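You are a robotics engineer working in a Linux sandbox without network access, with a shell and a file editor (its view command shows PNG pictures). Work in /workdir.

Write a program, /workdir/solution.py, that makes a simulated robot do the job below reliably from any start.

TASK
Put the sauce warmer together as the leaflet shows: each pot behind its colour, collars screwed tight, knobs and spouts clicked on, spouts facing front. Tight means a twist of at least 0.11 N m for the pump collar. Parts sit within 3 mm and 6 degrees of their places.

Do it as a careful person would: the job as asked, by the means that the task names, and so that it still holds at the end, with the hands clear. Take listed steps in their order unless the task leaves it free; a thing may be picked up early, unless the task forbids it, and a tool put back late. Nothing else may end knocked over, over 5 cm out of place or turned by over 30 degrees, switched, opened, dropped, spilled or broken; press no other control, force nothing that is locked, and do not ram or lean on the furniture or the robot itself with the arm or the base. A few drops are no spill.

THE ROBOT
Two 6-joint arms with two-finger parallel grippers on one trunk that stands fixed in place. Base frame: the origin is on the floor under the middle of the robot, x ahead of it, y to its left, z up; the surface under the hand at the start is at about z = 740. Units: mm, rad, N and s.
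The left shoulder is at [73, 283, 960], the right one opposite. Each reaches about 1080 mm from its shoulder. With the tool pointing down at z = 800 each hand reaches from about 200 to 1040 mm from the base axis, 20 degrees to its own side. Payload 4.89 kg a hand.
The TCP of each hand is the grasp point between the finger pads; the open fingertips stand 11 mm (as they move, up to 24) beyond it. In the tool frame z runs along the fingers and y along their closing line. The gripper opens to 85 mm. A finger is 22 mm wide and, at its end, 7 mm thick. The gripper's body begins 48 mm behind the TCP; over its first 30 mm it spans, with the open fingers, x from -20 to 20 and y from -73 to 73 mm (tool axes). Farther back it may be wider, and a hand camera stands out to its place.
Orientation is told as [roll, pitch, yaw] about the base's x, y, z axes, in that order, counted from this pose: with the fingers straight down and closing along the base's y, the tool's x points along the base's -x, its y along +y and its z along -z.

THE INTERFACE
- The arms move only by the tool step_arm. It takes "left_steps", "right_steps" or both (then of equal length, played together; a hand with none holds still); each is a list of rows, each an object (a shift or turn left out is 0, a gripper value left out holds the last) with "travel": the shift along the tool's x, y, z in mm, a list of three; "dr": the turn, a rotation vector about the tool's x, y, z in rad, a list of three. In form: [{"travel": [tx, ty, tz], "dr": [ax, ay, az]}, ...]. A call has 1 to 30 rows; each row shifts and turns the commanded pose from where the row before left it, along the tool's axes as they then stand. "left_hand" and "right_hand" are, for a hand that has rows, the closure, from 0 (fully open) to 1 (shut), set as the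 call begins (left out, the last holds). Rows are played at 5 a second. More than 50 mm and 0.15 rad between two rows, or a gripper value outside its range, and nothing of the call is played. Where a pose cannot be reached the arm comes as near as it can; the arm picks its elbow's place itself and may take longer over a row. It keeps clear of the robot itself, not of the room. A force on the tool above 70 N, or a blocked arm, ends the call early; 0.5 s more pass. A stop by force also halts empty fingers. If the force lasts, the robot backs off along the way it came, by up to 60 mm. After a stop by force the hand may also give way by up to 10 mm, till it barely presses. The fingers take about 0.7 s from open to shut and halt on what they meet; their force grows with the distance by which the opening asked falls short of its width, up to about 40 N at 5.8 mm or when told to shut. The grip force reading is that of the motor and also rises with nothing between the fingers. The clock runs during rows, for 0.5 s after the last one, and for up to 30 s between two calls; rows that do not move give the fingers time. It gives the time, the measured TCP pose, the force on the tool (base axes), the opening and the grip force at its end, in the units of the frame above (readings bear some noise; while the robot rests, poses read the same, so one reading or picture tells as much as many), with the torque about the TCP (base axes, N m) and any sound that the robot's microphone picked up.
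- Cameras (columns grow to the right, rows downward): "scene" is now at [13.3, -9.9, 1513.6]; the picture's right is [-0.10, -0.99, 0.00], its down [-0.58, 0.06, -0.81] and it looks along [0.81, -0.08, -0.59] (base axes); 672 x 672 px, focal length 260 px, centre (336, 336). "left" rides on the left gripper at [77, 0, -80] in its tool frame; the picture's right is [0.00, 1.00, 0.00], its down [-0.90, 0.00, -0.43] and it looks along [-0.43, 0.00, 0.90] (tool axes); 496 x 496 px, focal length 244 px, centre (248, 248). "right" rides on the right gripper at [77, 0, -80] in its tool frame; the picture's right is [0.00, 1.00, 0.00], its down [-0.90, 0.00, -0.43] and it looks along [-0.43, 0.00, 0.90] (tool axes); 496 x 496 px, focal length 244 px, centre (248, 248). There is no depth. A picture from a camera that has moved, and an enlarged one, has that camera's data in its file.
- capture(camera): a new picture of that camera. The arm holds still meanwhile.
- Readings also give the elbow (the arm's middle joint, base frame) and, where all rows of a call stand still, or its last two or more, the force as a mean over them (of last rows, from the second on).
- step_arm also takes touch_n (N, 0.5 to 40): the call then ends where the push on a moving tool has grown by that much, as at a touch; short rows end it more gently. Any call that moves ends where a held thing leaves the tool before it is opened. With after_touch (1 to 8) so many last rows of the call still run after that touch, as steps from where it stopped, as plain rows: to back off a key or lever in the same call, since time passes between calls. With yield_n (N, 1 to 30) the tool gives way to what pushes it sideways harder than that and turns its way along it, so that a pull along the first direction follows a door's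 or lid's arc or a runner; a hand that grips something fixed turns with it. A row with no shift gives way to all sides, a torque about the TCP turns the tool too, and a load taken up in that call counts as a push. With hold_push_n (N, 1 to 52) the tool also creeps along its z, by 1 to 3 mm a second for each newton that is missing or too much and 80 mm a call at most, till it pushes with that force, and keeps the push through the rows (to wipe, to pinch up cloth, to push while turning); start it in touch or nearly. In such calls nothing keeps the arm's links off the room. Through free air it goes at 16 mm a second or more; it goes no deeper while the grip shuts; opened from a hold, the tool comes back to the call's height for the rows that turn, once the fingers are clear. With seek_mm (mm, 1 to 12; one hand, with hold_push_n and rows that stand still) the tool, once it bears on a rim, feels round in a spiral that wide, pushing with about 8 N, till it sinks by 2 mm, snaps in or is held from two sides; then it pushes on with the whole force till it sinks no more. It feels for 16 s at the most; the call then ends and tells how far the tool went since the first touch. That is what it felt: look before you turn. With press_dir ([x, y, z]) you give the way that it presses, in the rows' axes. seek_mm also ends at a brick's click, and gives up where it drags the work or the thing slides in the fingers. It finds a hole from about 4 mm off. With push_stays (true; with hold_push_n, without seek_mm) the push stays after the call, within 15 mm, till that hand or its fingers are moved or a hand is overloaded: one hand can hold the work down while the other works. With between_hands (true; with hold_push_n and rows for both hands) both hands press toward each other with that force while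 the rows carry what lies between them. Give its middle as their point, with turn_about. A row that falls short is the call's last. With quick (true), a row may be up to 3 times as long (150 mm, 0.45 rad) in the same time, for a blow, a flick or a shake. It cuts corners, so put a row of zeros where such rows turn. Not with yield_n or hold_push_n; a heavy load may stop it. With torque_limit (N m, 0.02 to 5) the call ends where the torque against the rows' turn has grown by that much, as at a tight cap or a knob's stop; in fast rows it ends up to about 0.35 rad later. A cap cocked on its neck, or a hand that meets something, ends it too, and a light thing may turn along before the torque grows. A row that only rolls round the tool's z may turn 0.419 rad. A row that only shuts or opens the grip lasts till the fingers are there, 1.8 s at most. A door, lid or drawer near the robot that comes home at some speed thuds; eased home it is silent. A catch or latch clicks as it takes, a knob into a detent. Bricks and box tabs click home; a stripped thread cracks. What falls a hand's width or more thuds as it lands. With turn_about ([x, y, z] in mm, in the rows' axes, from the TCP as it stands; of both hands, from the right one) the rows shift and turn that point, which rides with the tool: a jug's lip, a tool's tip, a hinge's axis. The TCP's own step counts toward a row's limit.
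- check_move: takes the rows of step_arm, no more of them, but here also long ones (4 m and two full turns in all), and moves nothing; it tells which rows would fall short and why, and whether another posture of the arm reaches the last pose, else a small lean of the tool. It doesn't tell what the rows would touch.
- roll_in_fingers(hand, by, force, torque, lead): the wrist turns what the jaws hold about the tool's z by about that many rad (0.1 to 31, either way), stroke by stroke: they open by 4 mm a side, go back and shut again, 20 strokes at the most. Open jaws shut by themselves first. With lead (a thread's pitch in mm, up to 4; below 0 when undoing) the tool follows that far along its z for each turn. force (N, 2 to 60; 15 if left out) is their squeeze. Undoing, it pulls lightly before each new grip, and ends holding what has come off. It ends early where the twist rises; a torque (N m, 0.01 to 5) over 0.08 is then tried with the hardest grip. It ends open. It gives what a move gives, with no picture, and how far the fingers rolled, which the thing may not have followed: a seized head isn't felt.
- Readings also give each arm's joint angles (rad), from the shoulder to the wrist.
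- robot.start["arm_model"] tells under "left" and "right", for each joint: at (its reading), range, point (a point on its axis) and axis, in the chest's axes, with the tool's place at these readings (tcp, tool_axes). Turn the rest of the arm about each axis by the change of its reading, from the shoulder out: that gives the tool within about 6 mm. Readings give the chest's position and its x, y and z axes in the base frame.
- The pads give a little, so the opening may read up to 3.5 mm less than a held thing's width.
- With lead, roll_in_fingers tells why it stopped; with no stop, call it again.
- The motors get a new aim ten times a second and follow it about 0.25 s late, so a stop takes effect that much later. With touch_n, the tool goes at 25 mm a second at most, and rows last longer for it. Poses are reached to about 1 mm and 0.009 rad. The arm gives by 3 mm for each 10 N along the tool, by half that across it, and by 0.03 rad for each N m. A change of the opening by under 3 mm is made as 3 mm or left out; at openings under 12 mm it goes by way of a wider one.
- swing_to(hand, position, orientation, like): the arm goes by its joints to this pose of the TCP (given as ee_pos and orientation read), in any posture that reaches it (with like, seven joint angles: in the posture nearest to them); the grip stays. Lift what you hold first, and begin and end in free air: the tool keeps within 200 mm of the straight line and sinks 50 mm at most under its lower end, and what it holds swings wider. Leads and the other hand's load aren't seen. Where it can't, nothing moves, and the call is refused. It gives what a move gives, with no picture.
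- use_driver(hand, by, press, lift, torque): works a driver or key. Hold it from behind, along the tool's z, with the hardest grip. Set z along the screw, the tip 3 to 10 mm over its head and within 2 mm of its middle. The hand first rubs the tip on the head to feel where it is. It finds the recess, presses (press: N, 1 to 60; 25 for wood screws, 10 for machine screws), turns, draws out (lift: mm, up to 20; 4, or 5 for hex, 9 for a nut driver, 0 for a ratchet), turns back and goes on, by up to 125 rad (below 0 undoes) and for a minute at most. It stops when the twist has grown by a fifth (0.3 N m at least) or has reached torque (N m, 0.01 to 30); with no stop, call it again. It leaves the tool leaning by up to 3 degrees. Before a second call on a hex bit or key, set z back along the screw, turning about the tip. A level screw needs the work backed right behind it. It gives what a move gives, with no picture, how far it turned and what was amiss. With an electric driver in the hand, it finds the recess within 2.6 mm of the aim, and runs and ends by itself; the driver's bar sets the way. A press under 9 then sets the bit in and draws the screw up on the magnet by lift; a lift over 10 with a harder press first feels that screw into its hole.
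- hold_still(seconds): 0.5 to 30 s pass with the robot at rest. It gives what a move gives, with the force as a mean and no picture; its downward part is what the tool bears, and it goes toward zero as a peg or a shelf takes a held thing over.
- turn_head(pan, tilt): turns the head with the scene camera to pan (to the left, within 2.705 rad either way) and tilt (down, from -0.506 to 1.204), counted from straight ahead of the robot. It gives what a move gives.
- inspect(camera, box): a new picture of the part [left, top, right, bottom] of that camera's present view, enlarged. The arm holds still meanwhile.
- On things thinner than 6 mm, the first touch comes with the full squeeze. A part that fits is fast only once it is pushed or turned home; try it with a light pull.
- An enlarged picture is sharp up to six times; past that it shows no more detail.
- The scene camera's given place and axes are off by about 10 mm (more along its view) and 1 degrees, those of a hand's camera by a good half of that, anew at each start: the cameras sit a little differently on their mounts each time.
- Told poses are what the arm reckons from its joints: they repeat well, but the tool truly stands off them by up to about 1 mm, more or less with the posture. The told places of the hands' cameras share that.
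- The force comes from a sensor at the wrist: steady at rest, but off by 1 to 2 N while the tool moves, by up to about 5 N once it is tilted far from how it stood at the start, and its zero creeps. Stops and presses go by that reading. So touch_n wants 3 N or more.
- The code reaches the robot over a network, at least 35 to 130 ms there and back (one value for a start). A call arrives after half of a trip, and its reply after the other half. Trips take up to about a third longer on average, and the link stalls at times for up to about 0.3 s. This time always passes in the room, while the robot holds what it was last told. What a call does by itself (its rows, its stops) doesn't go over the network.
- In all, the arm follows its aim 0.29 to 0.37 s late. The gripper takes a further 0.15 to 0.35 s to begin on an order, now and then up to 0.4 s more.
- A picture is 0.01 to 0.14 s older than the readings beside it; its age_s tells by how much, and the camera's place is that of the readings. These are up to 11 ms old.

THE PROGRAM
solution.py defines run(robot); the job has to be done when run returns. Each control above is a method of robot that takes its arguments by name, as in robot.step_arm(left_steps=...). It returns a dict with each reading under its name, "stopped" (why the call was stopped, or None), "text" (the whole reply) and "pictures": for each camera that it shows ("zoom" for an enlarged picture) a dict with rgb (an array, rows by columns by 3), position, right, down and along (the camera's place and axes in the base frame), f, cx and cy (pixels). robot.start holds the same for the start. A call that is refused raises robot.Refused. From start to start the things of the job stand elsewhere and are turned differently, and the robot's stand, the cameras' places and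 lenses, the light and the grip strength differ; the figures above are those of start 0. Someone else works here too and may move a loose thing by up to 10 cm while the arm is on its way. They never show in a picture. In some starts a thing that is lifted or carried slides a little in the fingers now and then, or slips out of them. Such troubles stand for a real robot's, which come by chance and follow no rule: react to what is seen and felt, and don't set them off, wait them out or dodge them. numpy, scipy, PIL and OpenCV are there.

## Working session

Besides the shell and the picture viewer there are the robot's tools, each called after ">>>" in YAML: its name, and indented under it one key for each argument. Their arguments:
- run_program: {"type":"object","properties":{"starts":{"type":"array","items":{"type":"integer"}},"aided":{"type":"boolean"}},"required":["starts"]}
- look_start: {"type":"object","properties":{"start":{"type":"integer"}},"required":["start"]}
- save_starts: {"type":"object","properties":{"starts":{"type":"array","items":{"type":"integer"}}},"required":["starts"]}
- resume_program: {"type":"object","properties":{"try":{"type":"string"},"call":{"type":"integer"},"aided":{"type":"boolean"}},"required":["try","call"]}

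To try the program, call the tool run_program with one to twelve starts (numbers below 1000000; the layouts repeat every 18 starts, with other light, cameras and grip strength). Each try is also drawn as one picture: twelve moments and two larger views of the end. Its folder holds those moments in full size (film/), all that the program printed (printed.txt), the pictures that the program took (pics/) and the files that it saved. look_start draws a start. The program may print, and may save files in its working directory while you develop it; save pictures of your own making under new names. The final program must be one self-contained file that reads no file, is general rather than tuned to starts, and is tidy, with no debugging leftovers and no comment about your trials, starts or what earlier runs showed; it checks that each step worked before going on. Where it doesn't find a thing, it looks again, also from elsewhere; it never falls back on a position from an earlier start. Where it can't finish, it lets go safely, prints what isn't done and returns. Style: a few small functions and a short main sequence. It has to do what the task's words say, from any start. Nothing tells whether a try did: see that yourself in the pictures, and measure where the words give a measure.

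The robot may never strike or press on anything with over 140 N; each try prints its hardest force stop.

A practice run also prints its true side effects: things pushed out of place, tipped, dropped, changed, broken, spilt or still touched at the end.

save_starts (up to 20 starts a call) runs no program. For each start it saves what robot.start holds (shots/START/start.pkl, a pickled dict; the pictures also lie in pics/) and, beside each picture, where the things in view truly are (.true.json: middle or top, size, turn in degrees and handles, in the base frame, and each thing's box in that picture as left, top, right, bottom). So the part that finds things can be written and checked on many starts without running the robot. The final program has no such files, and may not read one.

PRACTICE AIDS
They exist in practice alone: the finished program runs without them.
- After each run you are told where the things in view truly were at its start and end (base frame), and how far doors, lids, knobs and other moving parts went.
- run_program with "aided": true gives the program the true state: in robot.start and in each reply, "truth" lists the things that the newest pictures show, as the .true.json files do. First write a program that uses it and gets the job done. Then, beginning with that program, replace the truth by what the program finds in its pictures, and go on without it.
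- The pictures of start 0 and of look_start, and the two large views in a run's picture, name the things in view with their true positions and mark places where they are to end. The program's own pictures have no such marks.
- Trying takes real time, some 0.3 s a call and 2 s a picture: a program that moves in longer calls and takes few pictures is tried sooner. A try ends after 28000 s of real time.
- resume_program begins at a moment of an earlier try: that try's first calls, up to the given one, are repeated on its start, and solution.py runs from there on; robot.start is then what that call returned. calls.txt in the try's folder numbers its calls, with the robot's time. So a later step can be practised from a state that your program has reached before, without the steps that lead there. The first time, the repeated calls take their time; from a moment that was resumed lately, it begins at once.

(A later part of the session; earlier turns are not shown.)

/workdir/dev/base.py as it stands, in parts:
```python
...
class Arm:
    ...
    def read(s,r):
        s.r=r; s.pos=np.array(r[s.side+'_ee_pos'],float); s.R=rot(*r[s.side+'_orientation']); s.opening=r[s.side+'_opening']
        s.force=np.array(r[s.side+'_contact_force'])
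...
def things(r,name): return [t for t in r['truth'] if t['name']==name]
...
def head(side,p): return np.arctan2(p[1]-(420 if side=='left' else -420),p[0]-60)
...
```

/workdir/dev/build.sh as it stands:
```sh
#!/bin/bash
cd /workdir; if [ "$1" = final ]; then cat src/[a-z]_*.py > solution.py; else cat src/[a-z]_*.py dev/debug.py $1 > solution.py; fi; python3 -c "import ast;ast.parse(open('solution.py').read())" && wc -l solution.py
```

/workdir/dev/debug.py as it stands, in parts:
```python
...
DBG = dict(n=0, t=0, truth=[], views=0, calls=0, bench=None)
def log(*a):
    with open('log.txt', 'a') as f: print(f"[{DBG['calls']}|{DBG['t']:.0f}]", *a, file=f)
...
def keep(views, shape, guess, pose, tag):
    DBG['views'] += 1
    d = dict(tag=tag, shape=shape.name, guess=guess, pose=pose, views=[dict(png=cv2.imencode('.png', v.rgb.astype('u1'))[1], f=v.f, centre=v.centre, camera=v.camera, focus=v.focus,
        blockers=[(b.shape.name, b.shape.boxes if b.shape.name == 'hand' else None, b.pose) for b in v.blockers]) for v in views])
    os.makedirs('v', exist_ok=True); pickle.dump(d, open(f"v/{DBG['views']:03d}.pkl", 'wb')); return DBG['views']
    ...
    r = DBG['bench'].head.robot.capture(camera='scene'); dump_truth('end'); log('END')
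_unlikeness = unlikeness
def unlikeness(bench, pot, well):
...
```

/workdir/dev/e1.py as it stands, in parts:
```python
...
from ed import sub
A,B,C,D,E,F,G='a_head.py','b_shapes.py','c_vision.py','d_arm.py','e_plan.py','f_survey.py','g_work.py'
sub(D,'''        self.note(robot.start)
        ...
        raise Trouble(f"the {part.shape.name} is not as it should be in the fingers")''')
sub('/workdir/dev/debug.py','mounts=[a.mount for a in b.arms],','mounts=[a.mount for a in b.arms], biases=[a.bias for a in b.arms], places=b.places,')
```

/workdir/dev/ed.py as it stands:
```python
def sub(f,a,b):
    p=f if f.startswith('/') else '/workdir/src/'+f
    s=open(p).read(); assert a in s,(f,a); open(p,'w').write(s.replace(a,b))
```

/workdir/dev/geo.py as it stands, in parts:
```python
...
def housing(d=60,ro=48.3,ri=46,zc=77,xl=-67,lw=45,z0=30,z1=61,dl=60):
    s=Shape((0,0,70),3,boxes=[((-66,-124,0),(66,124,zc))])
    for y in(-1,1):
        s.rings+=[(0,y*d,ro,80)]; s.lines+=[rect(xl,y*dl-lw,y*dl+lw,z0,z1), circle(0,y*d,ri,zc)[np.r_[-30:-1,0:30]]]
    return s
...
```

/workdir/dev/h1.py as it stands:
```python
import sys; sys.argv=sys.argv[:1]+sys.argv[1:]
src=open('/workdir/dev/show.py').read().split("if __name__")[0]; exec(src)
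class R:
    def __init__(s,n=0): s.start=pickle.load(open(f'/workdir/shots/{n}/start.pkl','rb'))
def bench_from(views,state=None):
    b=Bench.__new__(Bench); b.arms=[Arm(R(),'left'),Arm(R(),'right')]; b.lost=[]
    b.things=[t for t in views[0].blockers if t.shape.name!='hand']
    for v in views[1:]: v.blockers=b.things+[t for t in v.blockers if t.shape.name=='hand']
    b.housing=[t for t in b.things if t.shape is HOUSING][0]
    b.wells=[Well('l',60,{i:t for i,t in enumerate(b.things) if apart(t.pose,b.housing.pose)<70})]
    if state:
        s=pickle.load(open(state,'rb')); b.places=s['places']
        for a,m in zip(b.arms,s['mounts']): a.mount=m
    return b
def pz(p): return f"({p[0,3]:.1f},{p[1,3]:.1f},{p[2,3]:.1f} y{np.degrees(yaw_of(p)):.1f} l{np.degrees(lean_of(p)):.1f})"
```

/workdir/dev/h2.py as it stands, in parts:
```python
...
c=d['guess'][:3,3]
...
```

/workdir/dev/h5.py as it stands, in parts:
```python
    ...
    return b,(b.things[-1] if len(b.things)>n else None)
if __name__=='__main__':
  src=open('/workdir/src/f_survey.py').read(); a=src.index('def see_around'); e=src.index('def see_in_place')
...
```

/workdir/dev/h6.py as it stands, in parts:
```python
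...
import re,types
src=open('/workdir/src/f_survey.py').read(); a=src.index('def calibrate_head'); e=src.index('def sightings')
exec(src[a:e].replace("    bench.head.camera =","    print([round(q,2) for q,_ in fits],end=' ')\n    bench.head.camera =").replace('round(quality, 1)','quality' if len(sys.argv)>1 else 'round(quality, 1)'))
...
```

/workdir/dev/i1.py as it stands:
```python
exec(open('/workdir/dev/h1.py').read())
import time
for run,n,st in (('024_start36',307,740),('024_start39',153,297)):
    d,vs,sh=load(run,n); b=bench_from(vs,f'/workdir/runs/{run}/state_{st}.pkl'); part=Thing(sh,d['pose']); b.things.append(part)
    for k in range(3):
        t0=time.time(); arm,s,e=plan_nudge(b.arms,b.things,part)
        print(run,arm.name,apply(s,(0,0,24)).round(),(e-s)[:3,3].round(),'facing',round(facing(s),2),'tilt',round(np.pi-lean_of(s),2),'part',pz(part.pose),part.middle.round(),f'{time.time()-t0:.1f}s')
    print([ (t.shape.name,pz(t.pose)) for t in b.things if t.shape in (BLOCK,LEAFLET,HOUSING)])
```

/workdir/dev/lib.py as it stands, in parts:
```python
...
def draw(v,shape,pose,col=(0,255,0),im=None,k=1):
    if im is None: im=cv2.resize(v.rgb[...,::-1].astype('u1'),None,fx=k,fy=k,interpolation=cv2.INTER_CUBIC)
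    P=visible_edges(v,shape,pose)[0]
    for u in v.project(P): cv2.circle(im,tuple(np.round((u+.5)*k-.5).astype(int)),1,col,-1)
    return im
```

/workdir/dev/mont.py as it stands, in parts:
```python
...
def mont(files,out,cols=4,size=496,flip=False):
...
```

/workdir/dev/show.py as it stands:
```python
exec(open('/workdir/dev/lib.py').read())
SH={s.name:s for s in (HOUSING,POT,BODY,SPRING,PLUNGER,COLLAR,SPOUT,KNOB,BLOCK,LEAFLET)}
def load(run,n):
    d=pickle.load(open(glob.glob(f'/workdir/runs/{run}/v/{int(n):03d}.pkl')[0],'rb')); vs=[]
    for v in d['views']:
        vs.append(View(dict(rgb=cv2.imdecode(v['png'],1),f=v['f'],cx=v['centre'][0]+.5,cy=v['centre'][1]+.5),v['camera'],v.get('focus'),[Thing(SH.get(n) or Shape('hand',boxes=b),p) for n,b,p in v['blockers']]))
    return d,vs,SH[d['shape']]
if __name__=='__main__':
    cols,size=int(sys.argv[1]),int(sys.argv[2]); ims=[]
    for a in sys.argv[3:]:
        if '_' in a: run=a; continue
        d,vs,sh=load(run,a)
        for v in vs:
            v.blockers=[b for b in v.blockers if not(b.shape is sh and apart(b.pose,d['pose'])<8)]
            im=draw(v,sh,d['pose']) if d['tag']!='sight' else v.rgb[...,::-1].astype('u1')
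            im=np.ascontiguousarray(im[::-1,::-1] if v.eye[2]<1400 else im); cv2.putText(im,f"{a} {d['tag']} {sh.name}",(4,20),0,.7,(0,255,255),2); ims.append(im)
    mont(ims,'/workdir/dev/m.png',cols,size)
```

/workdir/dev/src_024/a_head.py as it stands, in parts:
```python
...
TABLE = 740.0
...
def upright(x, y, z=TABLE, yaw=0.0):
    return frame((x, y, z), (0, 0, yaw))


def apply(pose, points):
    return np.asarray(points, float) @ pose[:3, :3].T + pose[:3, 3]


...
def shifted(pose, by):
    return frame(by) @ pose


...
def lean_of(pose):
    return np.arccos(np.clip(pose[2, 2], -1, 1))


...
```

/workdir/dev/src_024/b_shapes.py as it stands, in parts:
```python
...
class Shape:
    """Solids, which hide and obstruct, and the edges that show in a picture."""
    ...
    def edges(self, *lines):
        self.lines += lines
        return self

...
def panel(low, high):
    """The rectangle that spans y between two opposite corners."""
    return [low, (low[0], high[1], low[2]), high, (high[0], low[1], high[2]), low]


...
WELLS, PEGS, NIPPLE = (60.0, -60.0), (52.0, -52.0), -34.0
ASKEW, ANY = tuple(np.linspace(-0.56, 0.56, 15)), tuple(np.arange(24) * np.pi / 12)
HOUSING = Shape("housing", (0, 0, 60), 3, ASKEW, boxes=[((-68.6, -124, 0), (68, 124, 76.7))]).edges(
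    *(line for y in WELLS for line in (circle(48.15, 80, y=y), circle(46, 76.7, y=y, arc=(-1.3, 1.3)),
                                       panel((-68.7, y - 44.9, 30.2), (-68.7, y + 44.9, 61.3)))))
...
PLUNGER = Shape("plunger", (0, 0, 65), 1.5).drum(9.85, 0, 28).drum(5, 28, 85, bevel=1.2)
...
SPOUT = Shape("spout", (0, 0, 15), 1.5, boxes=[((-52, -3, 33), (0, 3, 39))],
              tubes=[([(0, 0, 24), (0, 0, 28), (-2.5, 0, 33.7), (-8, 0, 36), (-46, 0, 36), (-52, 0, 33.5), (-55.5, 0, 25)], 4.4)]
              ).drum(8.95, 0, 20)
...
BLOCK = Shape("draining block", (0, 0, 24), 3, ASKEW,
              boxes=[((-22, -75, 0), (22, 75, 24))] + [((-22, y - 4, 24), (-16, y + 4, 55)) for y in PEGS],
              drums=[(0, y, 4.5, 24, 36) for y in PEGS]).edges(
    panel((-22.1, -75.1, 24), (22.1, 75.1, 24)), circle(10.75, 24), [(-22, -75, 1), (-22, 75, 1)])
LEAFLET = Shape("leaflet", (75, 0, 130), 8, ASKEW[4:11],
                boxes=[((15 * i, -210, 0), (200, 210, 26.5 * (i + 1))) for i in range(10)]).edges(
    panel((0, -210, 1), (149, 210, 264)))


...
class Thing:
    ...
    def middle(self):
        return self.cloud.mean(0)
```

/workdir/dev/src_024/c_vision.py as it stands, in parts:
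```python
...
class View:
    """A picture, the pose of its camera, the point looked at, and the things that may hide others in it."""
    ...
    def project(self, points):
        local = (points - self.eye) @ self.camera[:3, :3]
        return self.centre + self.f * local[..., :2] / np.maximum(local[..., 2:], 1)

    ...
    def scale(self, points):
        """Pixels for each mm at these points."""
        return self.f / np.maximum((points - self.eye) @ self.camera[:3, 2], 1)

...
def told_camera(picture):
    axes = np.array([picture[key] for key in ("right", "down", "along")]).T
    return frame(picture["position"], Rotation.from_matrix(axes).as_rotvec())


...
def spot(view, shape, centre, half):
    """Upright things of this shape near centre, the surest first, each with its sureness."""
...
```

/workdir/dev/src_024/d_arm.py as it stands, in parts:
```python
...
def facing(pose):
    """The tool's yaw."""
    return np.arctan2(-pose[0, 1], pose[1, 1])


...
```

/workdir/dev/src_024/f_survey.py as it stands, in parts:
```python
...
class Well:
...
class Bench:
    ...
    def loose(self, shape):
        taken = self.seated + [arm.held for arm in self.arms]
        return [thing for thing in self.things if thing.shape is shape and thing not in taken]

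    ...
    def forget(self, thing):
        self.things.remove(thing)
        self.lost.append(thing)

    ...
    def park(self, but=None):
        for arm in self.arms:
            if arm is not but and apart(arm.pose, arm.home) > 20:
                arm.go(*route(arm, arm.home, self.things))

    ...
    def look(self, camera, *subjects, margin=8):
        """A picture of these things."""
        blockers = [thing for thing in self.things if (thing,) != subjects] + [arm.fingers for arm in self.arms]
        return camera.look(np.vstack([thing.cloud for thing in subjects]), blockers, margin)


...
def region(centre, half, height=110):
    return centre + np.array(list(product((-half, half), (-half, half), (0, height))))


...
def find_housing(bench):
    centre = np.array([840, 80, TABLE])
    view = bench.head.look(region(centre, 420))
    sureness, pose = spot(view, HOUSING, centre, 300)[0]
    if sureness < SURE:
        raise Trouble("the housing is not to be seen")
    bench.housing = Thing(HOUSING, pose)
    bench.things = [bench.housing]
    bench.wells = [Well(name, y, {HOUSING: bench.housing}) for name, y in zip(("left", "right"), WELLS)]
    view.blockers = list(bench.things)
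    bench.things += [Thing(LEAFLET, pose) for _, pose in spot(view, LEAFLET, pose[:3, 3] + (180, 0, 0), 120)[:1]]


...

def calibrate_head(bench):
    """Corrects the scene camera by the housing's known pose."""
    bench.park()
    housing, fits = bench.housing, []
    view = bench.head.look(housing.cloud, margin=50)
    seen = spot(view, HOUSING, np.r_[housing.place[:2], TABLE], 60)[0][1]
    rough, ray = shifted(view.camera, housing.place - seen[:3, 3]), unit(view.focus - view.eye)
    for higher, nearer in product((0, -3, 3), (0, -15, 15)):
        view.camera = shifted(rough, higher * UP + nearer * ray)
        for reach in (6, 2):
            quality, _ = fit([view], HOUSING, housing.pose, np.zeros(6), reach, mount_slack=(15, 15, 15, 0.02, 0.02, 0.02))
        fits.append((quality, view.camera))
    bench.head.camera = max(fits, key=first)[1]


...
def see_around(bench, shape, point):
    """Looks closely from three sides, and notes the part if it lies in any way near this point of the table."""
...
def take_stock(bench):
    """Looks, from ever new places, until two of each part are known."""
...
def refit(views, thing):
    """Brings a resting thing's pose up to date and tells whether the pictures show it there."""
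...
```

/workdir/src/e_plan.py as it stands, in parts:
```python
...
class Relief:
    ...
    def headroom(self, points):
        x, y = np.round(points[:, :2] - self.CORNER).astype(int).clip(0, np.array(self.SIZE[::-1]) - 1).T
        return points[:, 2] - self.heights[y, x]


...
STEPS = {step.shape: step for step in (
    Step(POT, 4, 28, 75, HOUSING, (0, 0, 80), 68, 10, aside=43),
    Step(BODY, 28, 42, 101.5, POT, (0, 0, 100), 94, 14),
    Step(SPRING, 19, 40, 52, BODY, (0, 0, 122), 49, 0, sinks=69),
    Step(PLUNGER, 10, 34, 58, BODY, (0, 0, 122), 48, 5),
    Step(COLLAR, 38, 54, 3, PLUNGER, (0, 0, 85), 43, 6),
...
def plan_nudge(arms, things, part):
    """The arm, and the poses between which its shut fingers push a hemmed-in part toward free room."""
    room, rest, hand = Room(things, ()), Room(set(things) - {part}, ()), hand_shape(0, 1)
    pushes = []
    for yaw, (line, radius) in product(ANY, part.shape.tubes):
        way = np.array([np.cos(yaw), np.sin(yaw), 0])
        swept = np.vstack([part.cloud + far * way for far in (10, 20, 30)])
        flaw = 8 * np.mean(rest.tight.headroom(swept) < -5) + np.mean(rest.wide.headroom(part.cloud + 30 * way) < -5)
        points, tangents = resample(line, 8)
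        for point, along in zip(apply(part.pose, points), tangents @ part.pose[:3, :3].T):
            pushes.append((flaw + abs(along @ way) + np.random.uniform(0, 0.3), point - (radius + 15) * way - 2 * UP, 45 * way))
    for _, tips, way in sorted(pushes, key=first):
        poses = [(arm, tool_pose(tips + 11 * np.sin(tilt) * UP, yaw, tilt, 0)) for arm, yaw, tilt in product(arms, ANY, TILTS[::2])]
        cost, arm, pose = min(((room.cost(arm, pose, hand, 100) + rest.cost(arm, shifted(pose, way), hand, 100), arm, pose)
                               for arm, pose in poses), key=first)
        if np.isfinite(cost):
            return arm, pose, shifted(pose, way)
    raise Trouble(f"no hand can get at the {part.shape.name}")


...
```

```bash
cd /workdir && cat > dev/i3.py <<'EOF'
exec(open('/workdir/dev/h1.py').read())
import re
rows={}
for f in sorted(glob.glob('/workdir/runs/0[12][0-9]_start*/state_*.pkl')):
    run=f.split('/')[3]; n=int(run.split('start')[1])
    if run in rows: continue
    s=pickle.load(open(f,'rb')); T={t[0]:t[1] for t in s['things']}
    rows[run]=(n%18,run,pz(T['housing']),pz(T['leaflet']) if 'leaflet' in T else None)
for r in sorted(rows.values()): print(*r)
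ims=[]
for run in ('024_start39','024_start36'):
    s=pickle.load(open(f'/workdir/runs/{run}/state_32.pkl','rb')); T={t[0]:t[1] for t in s['things']}
    n=int(run.split('start')[1])%18; p=R(n).start['pictures']['scene']; v=View(p,told_camera(p),np.array([900,0,740.]))
    im=draw(v,LEAFLET,T['leaflet'],k=3); ims.append(im[500:1400,450:1350])
mont(ims,'/workdir/dev/m.png',2,640)
EOF
OMP_NUM_THREADS=1 python3 dev/i3.py
```

```text
0 013_start0 (811.2,67.1,740.3 y-3.3 l0.1) (959.3,77.0,740.0 y-1.1 l0.0)
0 014_start0 (811.6,67.2,739.3 y-3.2 l0.1) (959.1,77.0,740.0 y-1.1 l0.0)
0 020_start0 (810.8,67.4,740.2 y-3.2 l0.1) (945.7,80.8,740.0 y-1.7 l0.0)
0 024_start36 (810.5,67.6,740.5 y-3.5 l0.0) (977.4,35.2,740.0 y-1.5 l0.0)
1 017_start1 (866.7,181.5,740.2 y-13.0 l0.1) (1035.3,177.9,740.0 y1.3 l0.0)
1 024_start37 (867.0,181.7,740.4 y-13.0 l0.1) (1141.7,194.6,740.0 y-0.7 l0.0)
2 014_start2 (808.0,69.8,739.8 y0.5 l0.1) (962.1,103.2,740.0 y1.0 l0.0)
2 020_start2 (808.4,68.5,739.9 y0.3 l0.4) (963.2,104.2,740.0 y1.0 l0.0)
2 024_start38 (807.5,69.4,739.8 y0.5 l0.1) (955.0,80.8,740.0 y1.2 l0.0)
3 017_start3 (862.0,171.0,740.4 y11.2 l0.2) (1038.4,198.1,740.0 y1.5 l0.0)
3 024_start39 (860.7,172.6,740.0 y11.1 l0.1) (1120.8,186.9,740.0 y1.1 l0.0)
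4 014_start4 (804.3,61.7,740.1 y3.1 l0.2) (978.5,22.5,740.0 y1.6 l0.0)
4 015_start4 (804.3,62.1,740.2 y3.2 l0.0) (983.7,32.4,740.0 y-1.3 l0.0)
4 016_start4 (804.5,61.7,739.4 y2.9 l0.3) (984.1,32.4,740.0 y-1.0 l0.0)
4 024_start40 (805.0,62.2,739.7 y2.8 l0.1) (985.4,4.5,740.0 y-1.1 l0.0)
5 015_start5 (821.8,74.0,741.4 y6.5 l0.0) (942.0,57.3,740.0 y1.7 l0.0)
5 016_start5 (821.9,73.7,740.6 y6.4 l0.1) (942.0,57.3,740.0 y1.7 l0.0)
5 017_start5 (822.0,73.6,740.3 y6.3 l0.1) (953.4,68.2,740.0 y-2.4 l0.0)
5 024_start41 (821.4,73.8,739.9 y6.5 l0.1) (958.6,56.7,740.0 y4.6 l0.0)
6 018_start6 (864.8,-16.1,740.7 y5.0 l0.2) (1159.7,-20.2,740.0 y0.4 l0.0)
7 018_start7 (819.4,52.0,740.4 y-2.2 l0.4) (1010.5,69.9,740.0 y-1.4 l0.0)
8 018_start8 (814.2,126.2,739.6 y3.4 l0.3) (987.4,69.1,740.0 y1.1 l0.0)
9 013_start9 (876.2,48.0,739.9 y14.1 l0.1) (1065.1,-5.5,740.0 y6.5 l0.0)
9 020_start9 (876.4,47.8,740.0 y13.8 l0.0) (1068.8,-1.5,740.0 y5.0 l0.0)
9 023_start27 (876.3,47.8,740.0 y13.9 l0.0) (1049.9,-17.8,740.0 y6.6 l0.0)
9 024_start27 (876.9,47.6,740.2 y13.8 l0.3) (1049.8,-17.9,740.0 y6.7 l0.0)
10 018_start10 (875.6,20.5,738.4 y-2.1 l0.1) (1063.9,-9.6,740.0 y-8.1 l0.0)
10 023_start28 (874.4,19.6,740.4 y-2.1 l0.1) (1074.1,-44.0,740.0 y-0.9 l0.0)
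11 015_start11 (836.0,101.1,740.5 y11.0 l0.0) (998.3,88.0,740.0 y-0.2 l0.0)
11 016_start11 (836.1,101.2,739.3 y10.9 l0.0) (998.3,88.0,740.0 y-0.2 l0.0)
11 023_start29 (836.3,102.3,739.7 y11.1 l0.1) (964.1,140.1,740.0 y-4.7 l0.0)
12 019_start12 (874.9,31.3,739.7 y12.8 l0.4) (1034.0,-17.5,740.0 y8.0 l0.0)
12 021_start12 (873.5,31.2,739.7 y12.7 l0.0) (1017.4,-11.8,740.0 y4.3 l0.0)
12 023_start30 (873.4,32.3,739.8 y13.1 l0.0) (1076.8,20.0,740.0 y8.0 l0.0)
13 019_start13 (852.7,-23.6,740.2 y17.3 l0.3) (1034.0,46.1,740.0 y6.9 l0.0)
13 021_start13 (852.8,-24.0,740.3 y17.1 l0.2) (1034.0,45.9,740.0 y7.0 l0.0)
13 023_start31 (852.9,-23.5,740.1 y17.1 l0.1) (996.7,20.1,740.0 y8.4 l0.0)
14 019_start14 (847.3,-23.8,739.8 y0.2 l0.0) (1036.9,-13.5,740.0 y-0.1 l0.0)
14 021_start14 (847.3,-23.7,740.1 y0.3 l0.1) (1036.9,-13.5,740.0 y-0.1 l0.0)
14 023_start32 (847.9,-22.7,739.8 y0.1 l0.3) (947.2,-22.5,740.0 y-0.1 l0.0)
15 019_start15 (893.7,175.0,740.0 y-12.7 l0.0) (1055.5,211.1,740.0 y0.2 l0.0)
15 021_start15 (894.0,175.1,740.0 y-12.7 l0.0) (1055.5,211.1,740.0 y0.2 l0.0)
15 023_start33 (894.3,176.5,740.1 y-12.6 l0.0) (1024.8,219.0,740.0 y-2.5 l0.0)
16 020_start16 (871.8,89.4,740.0 y-0.3 l0.0) (998.3,77.2,740.0 y6.8 l0.0)
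16 023_start34 (872.4,90.7,740.6 y0.1 l0.2) (1082.1,86.4,740.0 y6.4 l0.0)
17 014_start17 (856.4,149.0,740.4 y-4.1 l0.2) (1005.7,214.2,740.0 y-1.8 l0.0)
17 015_start17 (857.1,148.2,739.4 y-4.4 l0.3) (1009.2,214.3,740.0 y-1.6 l0.0)
17 016_start17 (856.6,149.3,740.1 y-4.2 l0.1) (1009.2,214.3,740.0 y-1.6 l0.0)
17 017_start17 (857.1,148.9,739.7 y-4.1 l0.1) (1009.2,214.3,740.0 y-1.6 l0.0)
17 024_start35 (856.6,147.5,740.1 y-4.4 l0.2) (1033.0,211.1,740.0 y-4.0 l0.0)
```

View /workdir/dev/m.png

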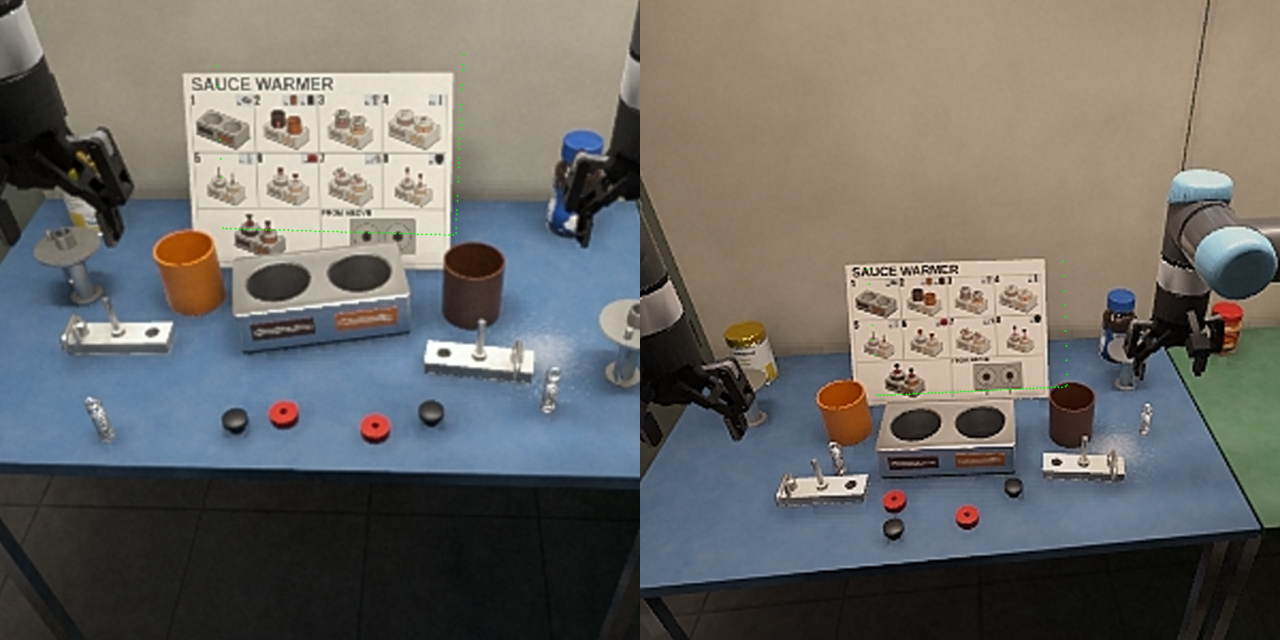

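```bash
cd /workdir && cat > dev/i4.py <<'EOF'
exec(open('/workdir/dev/h1.py').read())
def mk(w,d,h): return Shape("leaflet", (d/2, 0, h/2), 8, ASKEW[3:12], boxes=[((d*(i+1)/10+2, -w, 0), (200, w, h * (i + 1)/10-2)) for i in range(10)]).edges(panel((0, -w, 1), (d, w, h)))
V=[]
for n in range(18):
    p=R(n).start['pictures']['scene']
    T=json.load(open(glob.glob(f'/workdir/shots/{n}/pics/*scene*.true.json')[0])); T=T if isinstance(T,list) else T.get('things',T)
    h=[t for t in T if 'housing' in t['name']][0]; H=Thing(HOUSING,upright(*h['centre'][:2],TABLE,np.radians(h['yaw']+90)))
    v=View(p,told_camera(p),H.place,[H]); V.append((v,H))
if __name__=='__main__':
  for dims in [tuple(map(float,a.split(','))) for a in sys.argv[1:]]:
    L=mk(*dims); ims=[]; S=[]
    for n,(v,H) in enumerate(V):
        s,pose=spot(v,L,H.place+(150,0,0),120)[0]; S.append(s); print(n,round(s,2),pz(pose),(pose[:3,3]-H.place).round())
        im=draw(v,L,pose,k=3); c=(v.project(pose[:3,3]+(70,0,100))*3).astype(int); r=int(330*v.scale(pose[:3,3])*3); ims.append(im[max(0,c[1]-r):c[1]+r,max(0,c[0]-r):c[0]+r])
    print(dims,np.mean(S)); mont(ims[:12],'/workdir/dev/m.png',4,400)
EOF
OMP_NUM_THREADS=1 python3 dev/i4.py 210,149,264
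```

```text
0 0.76 (944.5,75.4,740.0 y-1.1 l0.0) [133.   8.   0.]
1 0.65 (1008.3,181.9,740.0 y1.5 l0.0) [141.  -0.   0.]
2 0.76 (964.4,105.8,740.0 y1.0 l0.0) [156.  36.   0.]
3 0.67 (1032.0,197.6,740.0 y3.3 l0.0) [171.  26.   0.]
4 0.69 (988.2,23.8,740.0 y0.3 l0.0) [184. -38.   0.]
5 0.64 (941.5,59.4,740.0 y1.7 l0.0) [120. -15.   0.]
6 0.69 (988.2,9.6,740.0 y-1.2 l0.0) [124.  27.   0.]
7 0.7 (1010.5,61.4,740.0 y2.8 l0.0) [191.   9.   0.]
8 0.75 (993.1,69.6,740.0 y0.4 l0.0) [179. -57.   0.]
9 0.63 (1037.4,-22.0,740.0 y6.7 l0.0) [161. -70.   0.]
10 0.6 (1086.0,-18.7,740.0 y-2.7 l0.0) [211. -39.   0.]
11 0.77 (978.6,81.8,740.0 y2.5 l0.0) [143. -20.   0.]
12 0.81 (998.9,-12.1,740.0 y4.3 l0.0) [126. -44.   0.]
13 0.54 (1064.2,76.0,740.0 y-2.0 l0.0) [211. 100.   0.]
14 0.65 (1024.5,-20.9,740.0 y1.4 l0.0) [177.   3.   0.]
15 0.75 (1026.9,212.4,740.0 y0.1 l0.0) [133.  36.   0.]
16 0.84 (999.6,83.6,740.0 y5.8 l0.0) [128.  -6.   0.]
17 0.8 (1014.6,213.1,740.0 y-0.3 l0.0) [158.  65.   0.]
(210.0, 149.0, 264.0) 0.7060086
```

View /workdir/dev/m.png

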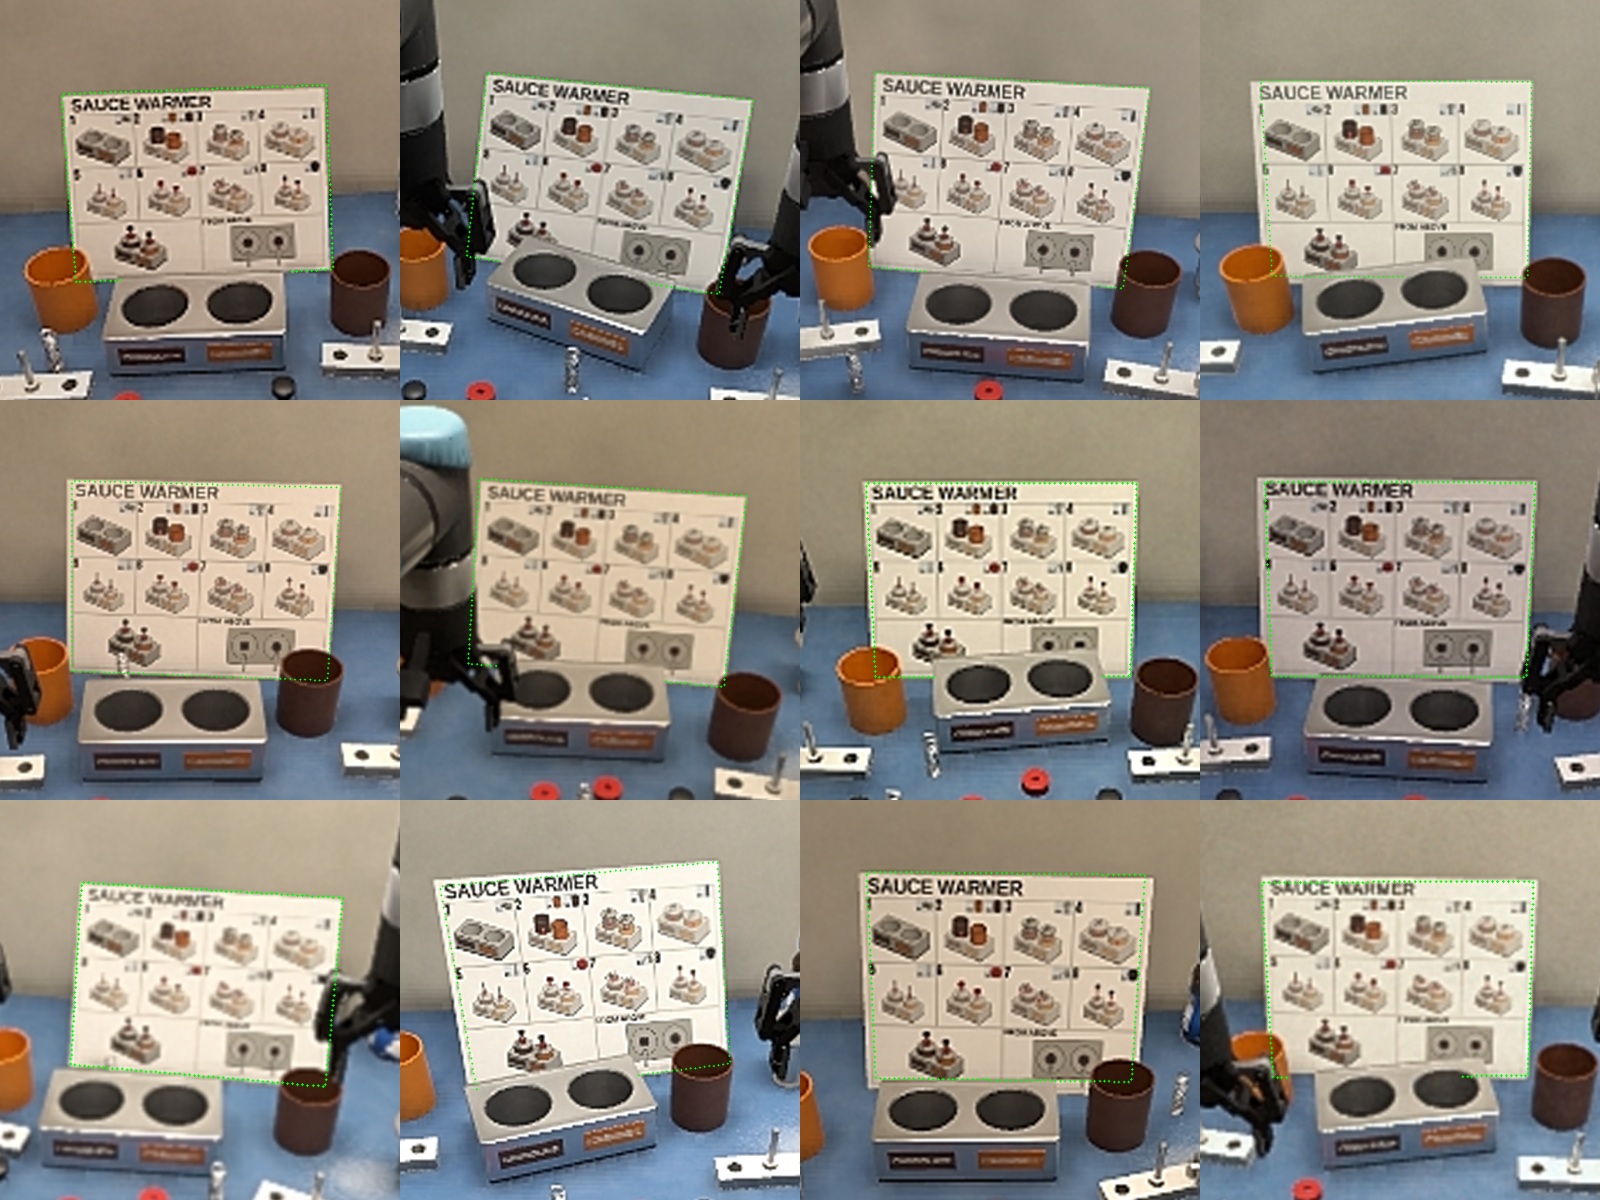

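```bash
cd /workdir && cat > /tmp/e2.py <<'EOF'
exec(open('/workdir/dev/ed.py').read())
sub('b_shapes.py', '''LEAFLET = Shape("leaflet", (75, 0, 130), 8, ASKEW[4:11],
                boxes=[((15 * i, -210, 0), (200, 210, 26.5 * (i + 1))) for i in range(10)]).edges(
    panel((0, -210, 1), (149, 210, 264)))
''', '''SHEET = Shape("sheet", (75, 0, 130), 8, ASKEW[3:12]).edges(panel((0, -210, 1), (149, 210, 264)))
LEAFLET = Shape("leaflet", boxes=[((15 * i, -210, 0), (200, 210, 26.5 * (i + 1))) for i in range(10)])
''')
sub('f_survey.py', '''    view.blockers = list(bench.things)
    bench.things += [Thing(LEAFLET, pose) for _, pose in spot(view, LEAFLET, pose[:3, 3] + (180, 0, 0), 120)[:1]]
''', '''

def find_leaflet(bench):
    behind = bench.housing.place + (160, 0, 0)
    view = bench.head.look(region(behind + (70, 0, 0), 330, 280), bench.things)
    bench.things.append(Thing(LEAFLET, spot(view, SHEET, behind, 120)[0][1]))
''')
sub('f_survey.py', '''    calibrate_head(bench)
    take_stock(bench)
''', '''    calibrate_head(bench)
    find_leaflet(bench)
    take_stock(bench)
''')
sub('/workdir/dev/debug.py', '''_unlikeness = unlikeness''', '''_find_leaflet = find_leaflet
def find_leaflet(bench):
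    DBG['fits'] = []; _find_leaflet(bench); p = bench.things[-1].pose
    log('leaflet', keep(DBG['fits'][-1][1], SHEET, p, p, 'leaflet'), pz(p), [round(f[0], 2) for f in DBG['fits']])
_plan_nudge = plan_nudge
def plan_nudge(arms, things, part):
    log('> nudge', pz(part.pose)); arm, s, e = _plan_nudge(arms, things, part)
    log('  nudge', arm.name, apply(s, (0, 0, 24)).round(), (e - s)[:3, 3].round(), f'facing {facing(s):.2f} tilt {np.pi - lean_of(s):.2f}'); return arm, s, e
_unlikeness = unlikeness''')
sub('/workdir/dev/show.py', 'BLOCK,LEAFLET)', 'BLOCK,LEAFLET,SHEET)')
EOF
python3 /tmp/e2.py
cat > dev/mkresume.py <<'EOF'
"""mkresume.py RUN:call ... -> dev/x_resume.py ; restores the bench from the nearest earlier state (matched by robot time)"""
import sys,pickle,glob,base64,re
S={}
for a in sys.argv[1:]:
    run,call=a.split(':'); call=int(call)
    f=max((f for f in glob.glob(f'/workdir/runs/{run}/state_*.pkl') if int(re.findall(r'state_(\d+)',f)[0])<=call),key=lambda f:int(re.findall(r'state_(\d+)',f)[0]))
    s=pickle.load(open(f,'rb')); s['things']=[(n,p.tolist(),c,w) for n,p,c,w in s['things']]
    for k in ('mounts','biases','places'): s[k]=[x.tolist() for x in s[k]]
    s['head']=s['head'].tolist()
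    t=[float(l.split('|')[1].split(']')[0]) for l in open(f'/workdir/runs/{run}/log.txt') if l.startswith('[') and int(l[1:].split('|')[0])<=call][-1]
    S[t]=s
open('/workdir/dev/x_resume.py','w').write(f'''
STATES = {S!r}
def survey(bench):
    robot = bench.head.robot; t = robot.start['time_s']; s = STATES[min(STATES, key=lambda k: abs(k - t))]; DBG['cap'] = t + 1300
    SH = {{x.name: x for x in (HOUSING, BLOCK, LEAFLET, *STEPS)}}
    bench.wells = [Well(name, y, {{}}) for name, y in zip(("left", "right"), WELLS)]
    for n, p, c, ws in s['things']:
        if n == 'leaflet': continue
        th = Thing(SH[n], np.array(p), None, c); bench.things.append(th)
        for w in bench.wells:
            if w.name in ws: w.parts[SH[n]] = th
    bench.housing = bench.wells[0].parts[HOUSING]; bench.places = [np.array(p) for p in s['places']]; bench.head.camera = np.array(s['head'])
    for a, m, b in zip(bench.arms, s['mounts'], s['biases']): a.mount = np.array(m); a.bias = np.array(b); a.pose = shifted(a.pose, a.bias)
    DBG['skip'] = s['step'], s['well']
    bench.park(); find_leaflet(bench); resume_hook(bench)
_inst = install
def install(bench, step, well):
    if DBG.get('skip') and DBG['skip'] != (step.shape.name, well.name): return
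    if DBG.pop('skip', None) or DBG.get('cur') == (step, well): DBG['cur'] = (step, well); return _inst(bench, step, well)
def resume_hook(bench):
    shape = [x for x in STEPS if x.name == DBG['skip'][0]][0]
    for th in bench.loose(shape):
        if not refit([bench.head.look(th.cloud, bench.things, 20)], th): bench.forget(th)
    for p in {{SPOUT: [(720, 380)], PLUNGER: [(970, -28)]}}[shape]: see_around(bench, shape, np.array(p, float))
    for th in bench.loose(shape)[:-1]: th.shape = Shape('other', drums=shape.drums, boxes=shape.boxes)
''')
EOF
python3 dev/mkresume.py 024_start36:775 024_start39:345 && dev/build.sh dev/x_resume.py; sed -n '770,778p' runs/024_start36/calls.txt | cut -c1-150;  sed -n '340,347p' runs/024_start39/calls.txt | cut -c1-150; sed -i 's/b.things.append(part)/b.things.append(part); [t for t in b.things if t.shape is LEAFLET][0].pose=upright(*{307:(945,75),153:(1000,190)}[n])/' dev/i1.py;  OMP_NUM_THREADS=1 python3 dev/i1.py
```

```text
1720 solution.py
770 1361.3 s step_arm
771 1361.4 s inspect
772 1364.7 s step_arm
773 1364.8 s inspect
774 1396.5 s step_arm
775 1398.2 s step_arm
776 1402.2 s step_arm
777 1402.3 s capture
778 1402.5 s inspect
340 563.3 s step_arm
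341 563.4 s inspect
342 566.6 s step_arm
343 566.7 s inspect
344 577.2 s step_arm
345 579.0 s step_arm
346 585.1 s step_arm
347 585.2 s capture
024_start36 left [713. 392. 753.] [43. 12.  0.] facing -0.52 tilt 0.75 part (750.2,377.3,754.3 y38.0 l104.5) [736. 385. 750.] 5.9s
024_start36 left [770. 375. 756.] [-43.  12.   0.] facing -2.36 tilt 0.5 part (750.2,377.3,754.3 y38.0 l104.5) [736. 385. 750.] 5.6s
024_start36 left [713. 392. 753.] [43. 12.  0.] facing -0.52 tilt 0.75 part (750.2,377.3,754.3 y38.0 l104.5) [736. 385. 750.] 5.8s
[('housing', '(812.0,67.3,739.8 y-3.6 l0.3)'), ('leaflet', '(945.0,75.0,740.0 y0.0 l0.0)'), ('draining block', '(729.0,293.2,740.1 y-2.9 l0.0)'), ('draining block', '(730.8,-178.9,740.3 y-10.0 l0.1)')]
024_start39 right [927.  -4. 749.] [ 39. -23.   0.] facing 0.79 tilt 0.5 part (1018.1,-41.5,751.4 y169.0 l94.4) [981. -28. 748.] 5.2s
024_start39 right [927.  -4. 749.] [ 39. -23.   0.] facing 0.79 tilt 0.5 part (1018.1,-41.5,751.4 y169.0 l94.4) [981. -28. 748.] 7.5s
024_start39 right [927.  -4. 749.] [ 39. -23.   0.] facing 0.79 tilt 0.5 part (1018.1,-41.5,751.4 y169.0 l94.4) [981. -28. 748.] 6.0s
[('housing', '(860.9,172.7,740.1 y11.2 l0.1)'), ('leaflet', '(1000.0,190.0,740.0 y0.0 l0.0)'), ('draining block', '(794.7,466.8,740.0 y2.0 l0.1)'), ('draining block', '(754.4,-60.1,739.7 y-7.1 l0.1)')]
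```

```bash
cd /workdir && cat > /tmp/e3.py <<'EOF'
exec(open('/workdir/dev/ed.py').read())
sub('e_plan.py', '''        flaw = 8 * np.mean(rest.tight.headroom(swept) < -5) + np.mean(rest.wide.headroom(part.cloud + 30 * way) < -5)
''', '''        flaw = 8 * np.mean(rest.tight.headroom(swept) < -5) + np.mean(rest.wide.headroom(part.cloud + 30 * way) < -5)
        flaw += max(0, (part.middle[0] - 850) / 100) * way[0]
''')
EOF
python3 /tmp/e3.py; OMP_NUM_THREADS=1 python3 dev/i1.py | grep -v housing; dev/build.sh dev/x_resume.py
```

```text
024_start36 left [770. 375. 756.] [-43.  12.   0.] facing -2.36 tilt 0.5 part (750.2,377.3,754.3 y38.0 l104.5) [736. 385. 750.] 5.9s
024_start36 left [770. 375. 756.] [-43.  12.   0.] facing -2.36 tilt 0.5 part (750.2,377.3,754.3 y38.0 l104.5) [736. 385. 750.] 6.3s
024_start36 left [713. 392. 753.] [43. 12.  0.] facing -0.52 tilt 0.75 part (750.2,377.3,754.3 y38.0 l104.5) [736. 385. 750.] 6.0s
024_start39 right [976. -34. 752.] [-32.  32.   0.] facing 0.79 tilt 0.75 part (1018.1,-41.5,751.4 y169.0 l94.4) [981. -28. 748.] 5.7s
024_start39 right [976. -34. 752.] [-32.  32.   0.] facing 0.79 tilt 0.75 part (1018.1,-41.5,751.4 y169.0 l94.4) [981. -28. 748.] 5.8s
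024_start39 right [976. -34. 752.] [-32.  32.   0.] facing 0.79 tilt 0.75 part (1018.1,-41.5,751.4 y169.0 l94.4) [981. -28. 748.] 6.1s
1721 solution.py
```

>>> resume_program:
  try: "024_start39"
  call: 345
  aided: true

```text
start 39: the program crashed; ended at 579 s after 0 calls; force stops 0; side effects: none; picture: runs/025_start39/film.png
truly, at the start (base frame, mm): sauce warmer housing middle [861.0, 172.0, 780.0], turned -79.0 degrees; brown sauce pot middle [877.0, -53.0, 790.0], turned 67.0 degrees; pump body middle [907.0, 559.0, 801.0], turned 152.0 degrees; pump spring middle [617.0, 431.0, 775.0], turned -72.0 degrees; plunger middle [794.0, 466.0, 786.0], turned -88.0 degrees; orange sauce pot middle [902.0, 378.0, 790.0], turned -93.0 degrees; pump body middle [746.0, -262.0, 801.0], turned -121.0 degrees; pump spring middle [681.0, -150.0, 775.0], turned 23.0 degrees; plunger middle [756.0, -61.0, 786.0], turned -97.0 degrees; pump collar middle [654.0, 201.0, 748.0], turned -117.0 degrees; spout middle [766.0, 517.0, 785.0], turned -88.0 degrees; pump knob middle [636.0, 262.0, 753.0], turned -80.0 degrees; pump collar middle [633.0, 78.0, 748.0], turned 24.0 degrees; spout middle [724.0, -109.0, 785.0], turned -97.0 degrees; pump knob middle [655.0, 5.0, 753.0], turned -60.0 degrees; draining block middle [756.0, -61.0, 768.0], turned -97.0 degrees
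truly, at the end (base frame, mm): sauce warmer housing middle [861.0, 172.0, 780.0], turned -79.0 degrees; brown sauce pot middle [849.0, 231.0, 802.0], turned 8.0 degrees; pump body middle [850.0, 231.0, 819.0], turned -78.0 degrees; pump spring middle [873.0, 115.0, 797.0], turned -112.0 degrees; plunger middle [850.0, 230.0, 874.0], turned -102.0 degrees; orange sauce pot middle [873.0, 114.0, 802.0], turned -59.0 degrees; pump body middle [873.0, 114.0, 819.0], turned -77.0 degrees; plunger middle [979.0, -27.0, 749.0], turned -116.0 degrees; pump collar middle [654.0, 201.0, 748.0], turned -117.0 degrees; spout middle [766.0, 517.0, 785.0], turned -88.0 degrees; pump knob middle [636.0, 262.0, 753.0], turned -80.0 degrees; pump collar middle [633.0, 78.0, 748.0], turned 24.0 degrees; spout middle [724.0, -109.0, 785.0], turned -97.0 degrees; pump knob middle [655.0, 5.0, 753.0], turned -60.0 degrees; lid middle [1107.0, -230.0, 893.0], turned -90.0 degrees; coffee jar middle [1107.0, -230.0, 821.0], turned -90.0 degrees
Traceback (most recent call last):
  File "solution.py", line 1683, in run
    try: _run(Spy(robot))
         ~~~~^^^^^^^^^^^^
  File "solution.py", line 1560, in run
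    bench = Bench(robot)
  File "solution.py", line 1680, in Bench
    DBG['bench'] = _Bench(robot); return DBG['bench']
                   ~~~~~~^^^^^^^
  File "solution.py", line 875, in __init__
    self.arms = [Arm(robot, "left"), Arm(robot, "right")]
                 ~~~^^^^^^^^^^^^^^^
  File "solution.py", line 540, in __init__
    super().__init__(robot, side, robot.start["pictures"][side])
                                  ~~~~~~~~~~~~~~~~~~~~~~~^^^^^^
KeyError: 'left'
```

```bash
cd /workdir && python3 - <<'EOF'
exec(open('/workdir/dev/ed.py').read())
sub('/workdir/dev/mkresume.py','''_inst = install
''','''_Bench2 = Bench
def Bench(robot):
    t = robot.start['time_s']; a = robot.capture(camera='left'); b = robot.capture(camera='right')
    robot.start = dict(b, time_s=t, pictures=dict(left=a['pictures']['left'], right=b['pictures']['right'])); return _Bench2(robot)
_inst = install
''')
EOF
python3 dev/mkresume.py 024_start36:775 024_start39:345 && dev/build.sh dev/x_resume.py
```

```text
1725 solution.py
```

>>> resume_program:
  try: "024_start39"
  call: 345
  aided: true

```text
start 39: the program crashed; ended at 579 s after 2 calls; force stops 0; side effects: none; picture: runs/026_start39/film.png
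truly, at the start (base frame, mm): sauce warmer housing middle [861.0, 172.0, 780.0], turned -79.0 degrees; brown sauce pot middle [877.0, -53.0, 790.0], turned 67.0 degrees; pump body middle [907.0, 559.0, 801.0], turned 152.0 degrees; pump spring middle [617.0, 431.0, 775.0], turned -72.0 degrees; plunger middle [794.0, 466.0, 786.0], turned -88.0 degrees; orange sauce pot middle [902.0, 378.0, 790.0], turned -93.0 degrees; pump body middle [746.0, -262.0, 801.0], turned -121.0 degrees; pump spring middle [681.0, -150.0, 775.0], turned 23.0 degrees; plunger middle [756.0, -61.0, 786.0], turned -97.0 degrees; pump collar middle [654.0, 201.0, 748.0], turned -117.0 degrees; spout middle [766.0, 517.0, 785.0], turned -88.0 degrees; pump knob middle [636.0, 262.0, 753.0], turned -80.0 degrees; pump collar middle [633.0, 78.0, 748.0], turned 24.0 degrees; spout middle [724.0, -109.0, 785.0], turned -97.0 degrees; pump knob middle [655.0, 5.0, 753.0], turned -60.0 degrees; draining block middle [756.0, -61.0, 768.0], turned -97.0 degrees
truly, at the end (base frame, mm): sauce warmer housing middle [861.0, 172.0, 780.0], turned -79.0 degrees; brown sauce pot middle [849.0, 231.0, 802.0], turned 8.0 degrees; pump body middle [850.0, 231.0, 819.0], turned -78.0 degrees; plunger middle [850.0, 230.0, 874.0], turned -102.0 degrees; orange sauce pot middle [873.0, 114.0, 802.0], turned -59.0 degrees; pump body middle [873.0, 114.0, 819.0], turned -77.0 degrees; plunger middle [979.0, -27.0, 749.0], turned -116.0 degrees; pump collar middle [654.0, 201.0, 748.0], turned -117.0 degrees; spout middle [766.0, 517.0, 785.0], turned -88.0 degrees; pump knob middle [636.0, 262.0, 753.0], turned -80.0 degrees; pump collar middle [633.0, 78.0, 748.0], turned 24.0 degrees; spout middle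 [724.0, -109.0, 785.0], turned -97.0 degrees; pump knob middle [655.0, 5.0, 753.0], turned -60.0 degrees; lid middle [1107.0, -230.0, 893.0], turned -90.0 degrees; coffee jar middle [1107.0, -230.0, 821.0], turned -90.0 degrees; draining block middle [756.0, -61.0, 768.0], turned -97.0 degrees
Traceback (most recent call last):
  File "solution.py", line 1683, in run
    try: _run(Spy(robot))
         ~~~~^^^^^^^^^^^^
  File "solution.py", line 1560, in run
    bench = Bench(robot)
  File "solution.py", line 1715, in Bench
    robot.start = dict(b, time_s=t, pictures=dict(left=a['pictures']['left'], right=b['pictures']['right'])); return _Bench2(robot)
                                                                                                                     ~~~~~~~^^^^^^^
  File "solution.py", line 1680, in Bench
    DBG['bench'] = _Bench(robot); return DBG['bench']
                   ~~~~~~^^^^^^^
  File "solution.py", line 875, in __init__
    self.arms = [Arm(robot, "left"), Arm(robot, "right")]
                 ~~~^^^^^^^^^^^^^^^
  File "solution.py", line 546, in __init__
    self.note(robot.start)
    ~~~~~~~~~^^^^^^^^^^^^^
  File "solution.py", line 550, in note
    turn = Rotation.from_euler("xyz", reply[self.name + "_orientation"]).as_rotvec()
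                                      ~~~~~^^^^^^^^^^^^^^^^^^^^^^^^^^^^
KeyError: 'left_orientation'
```

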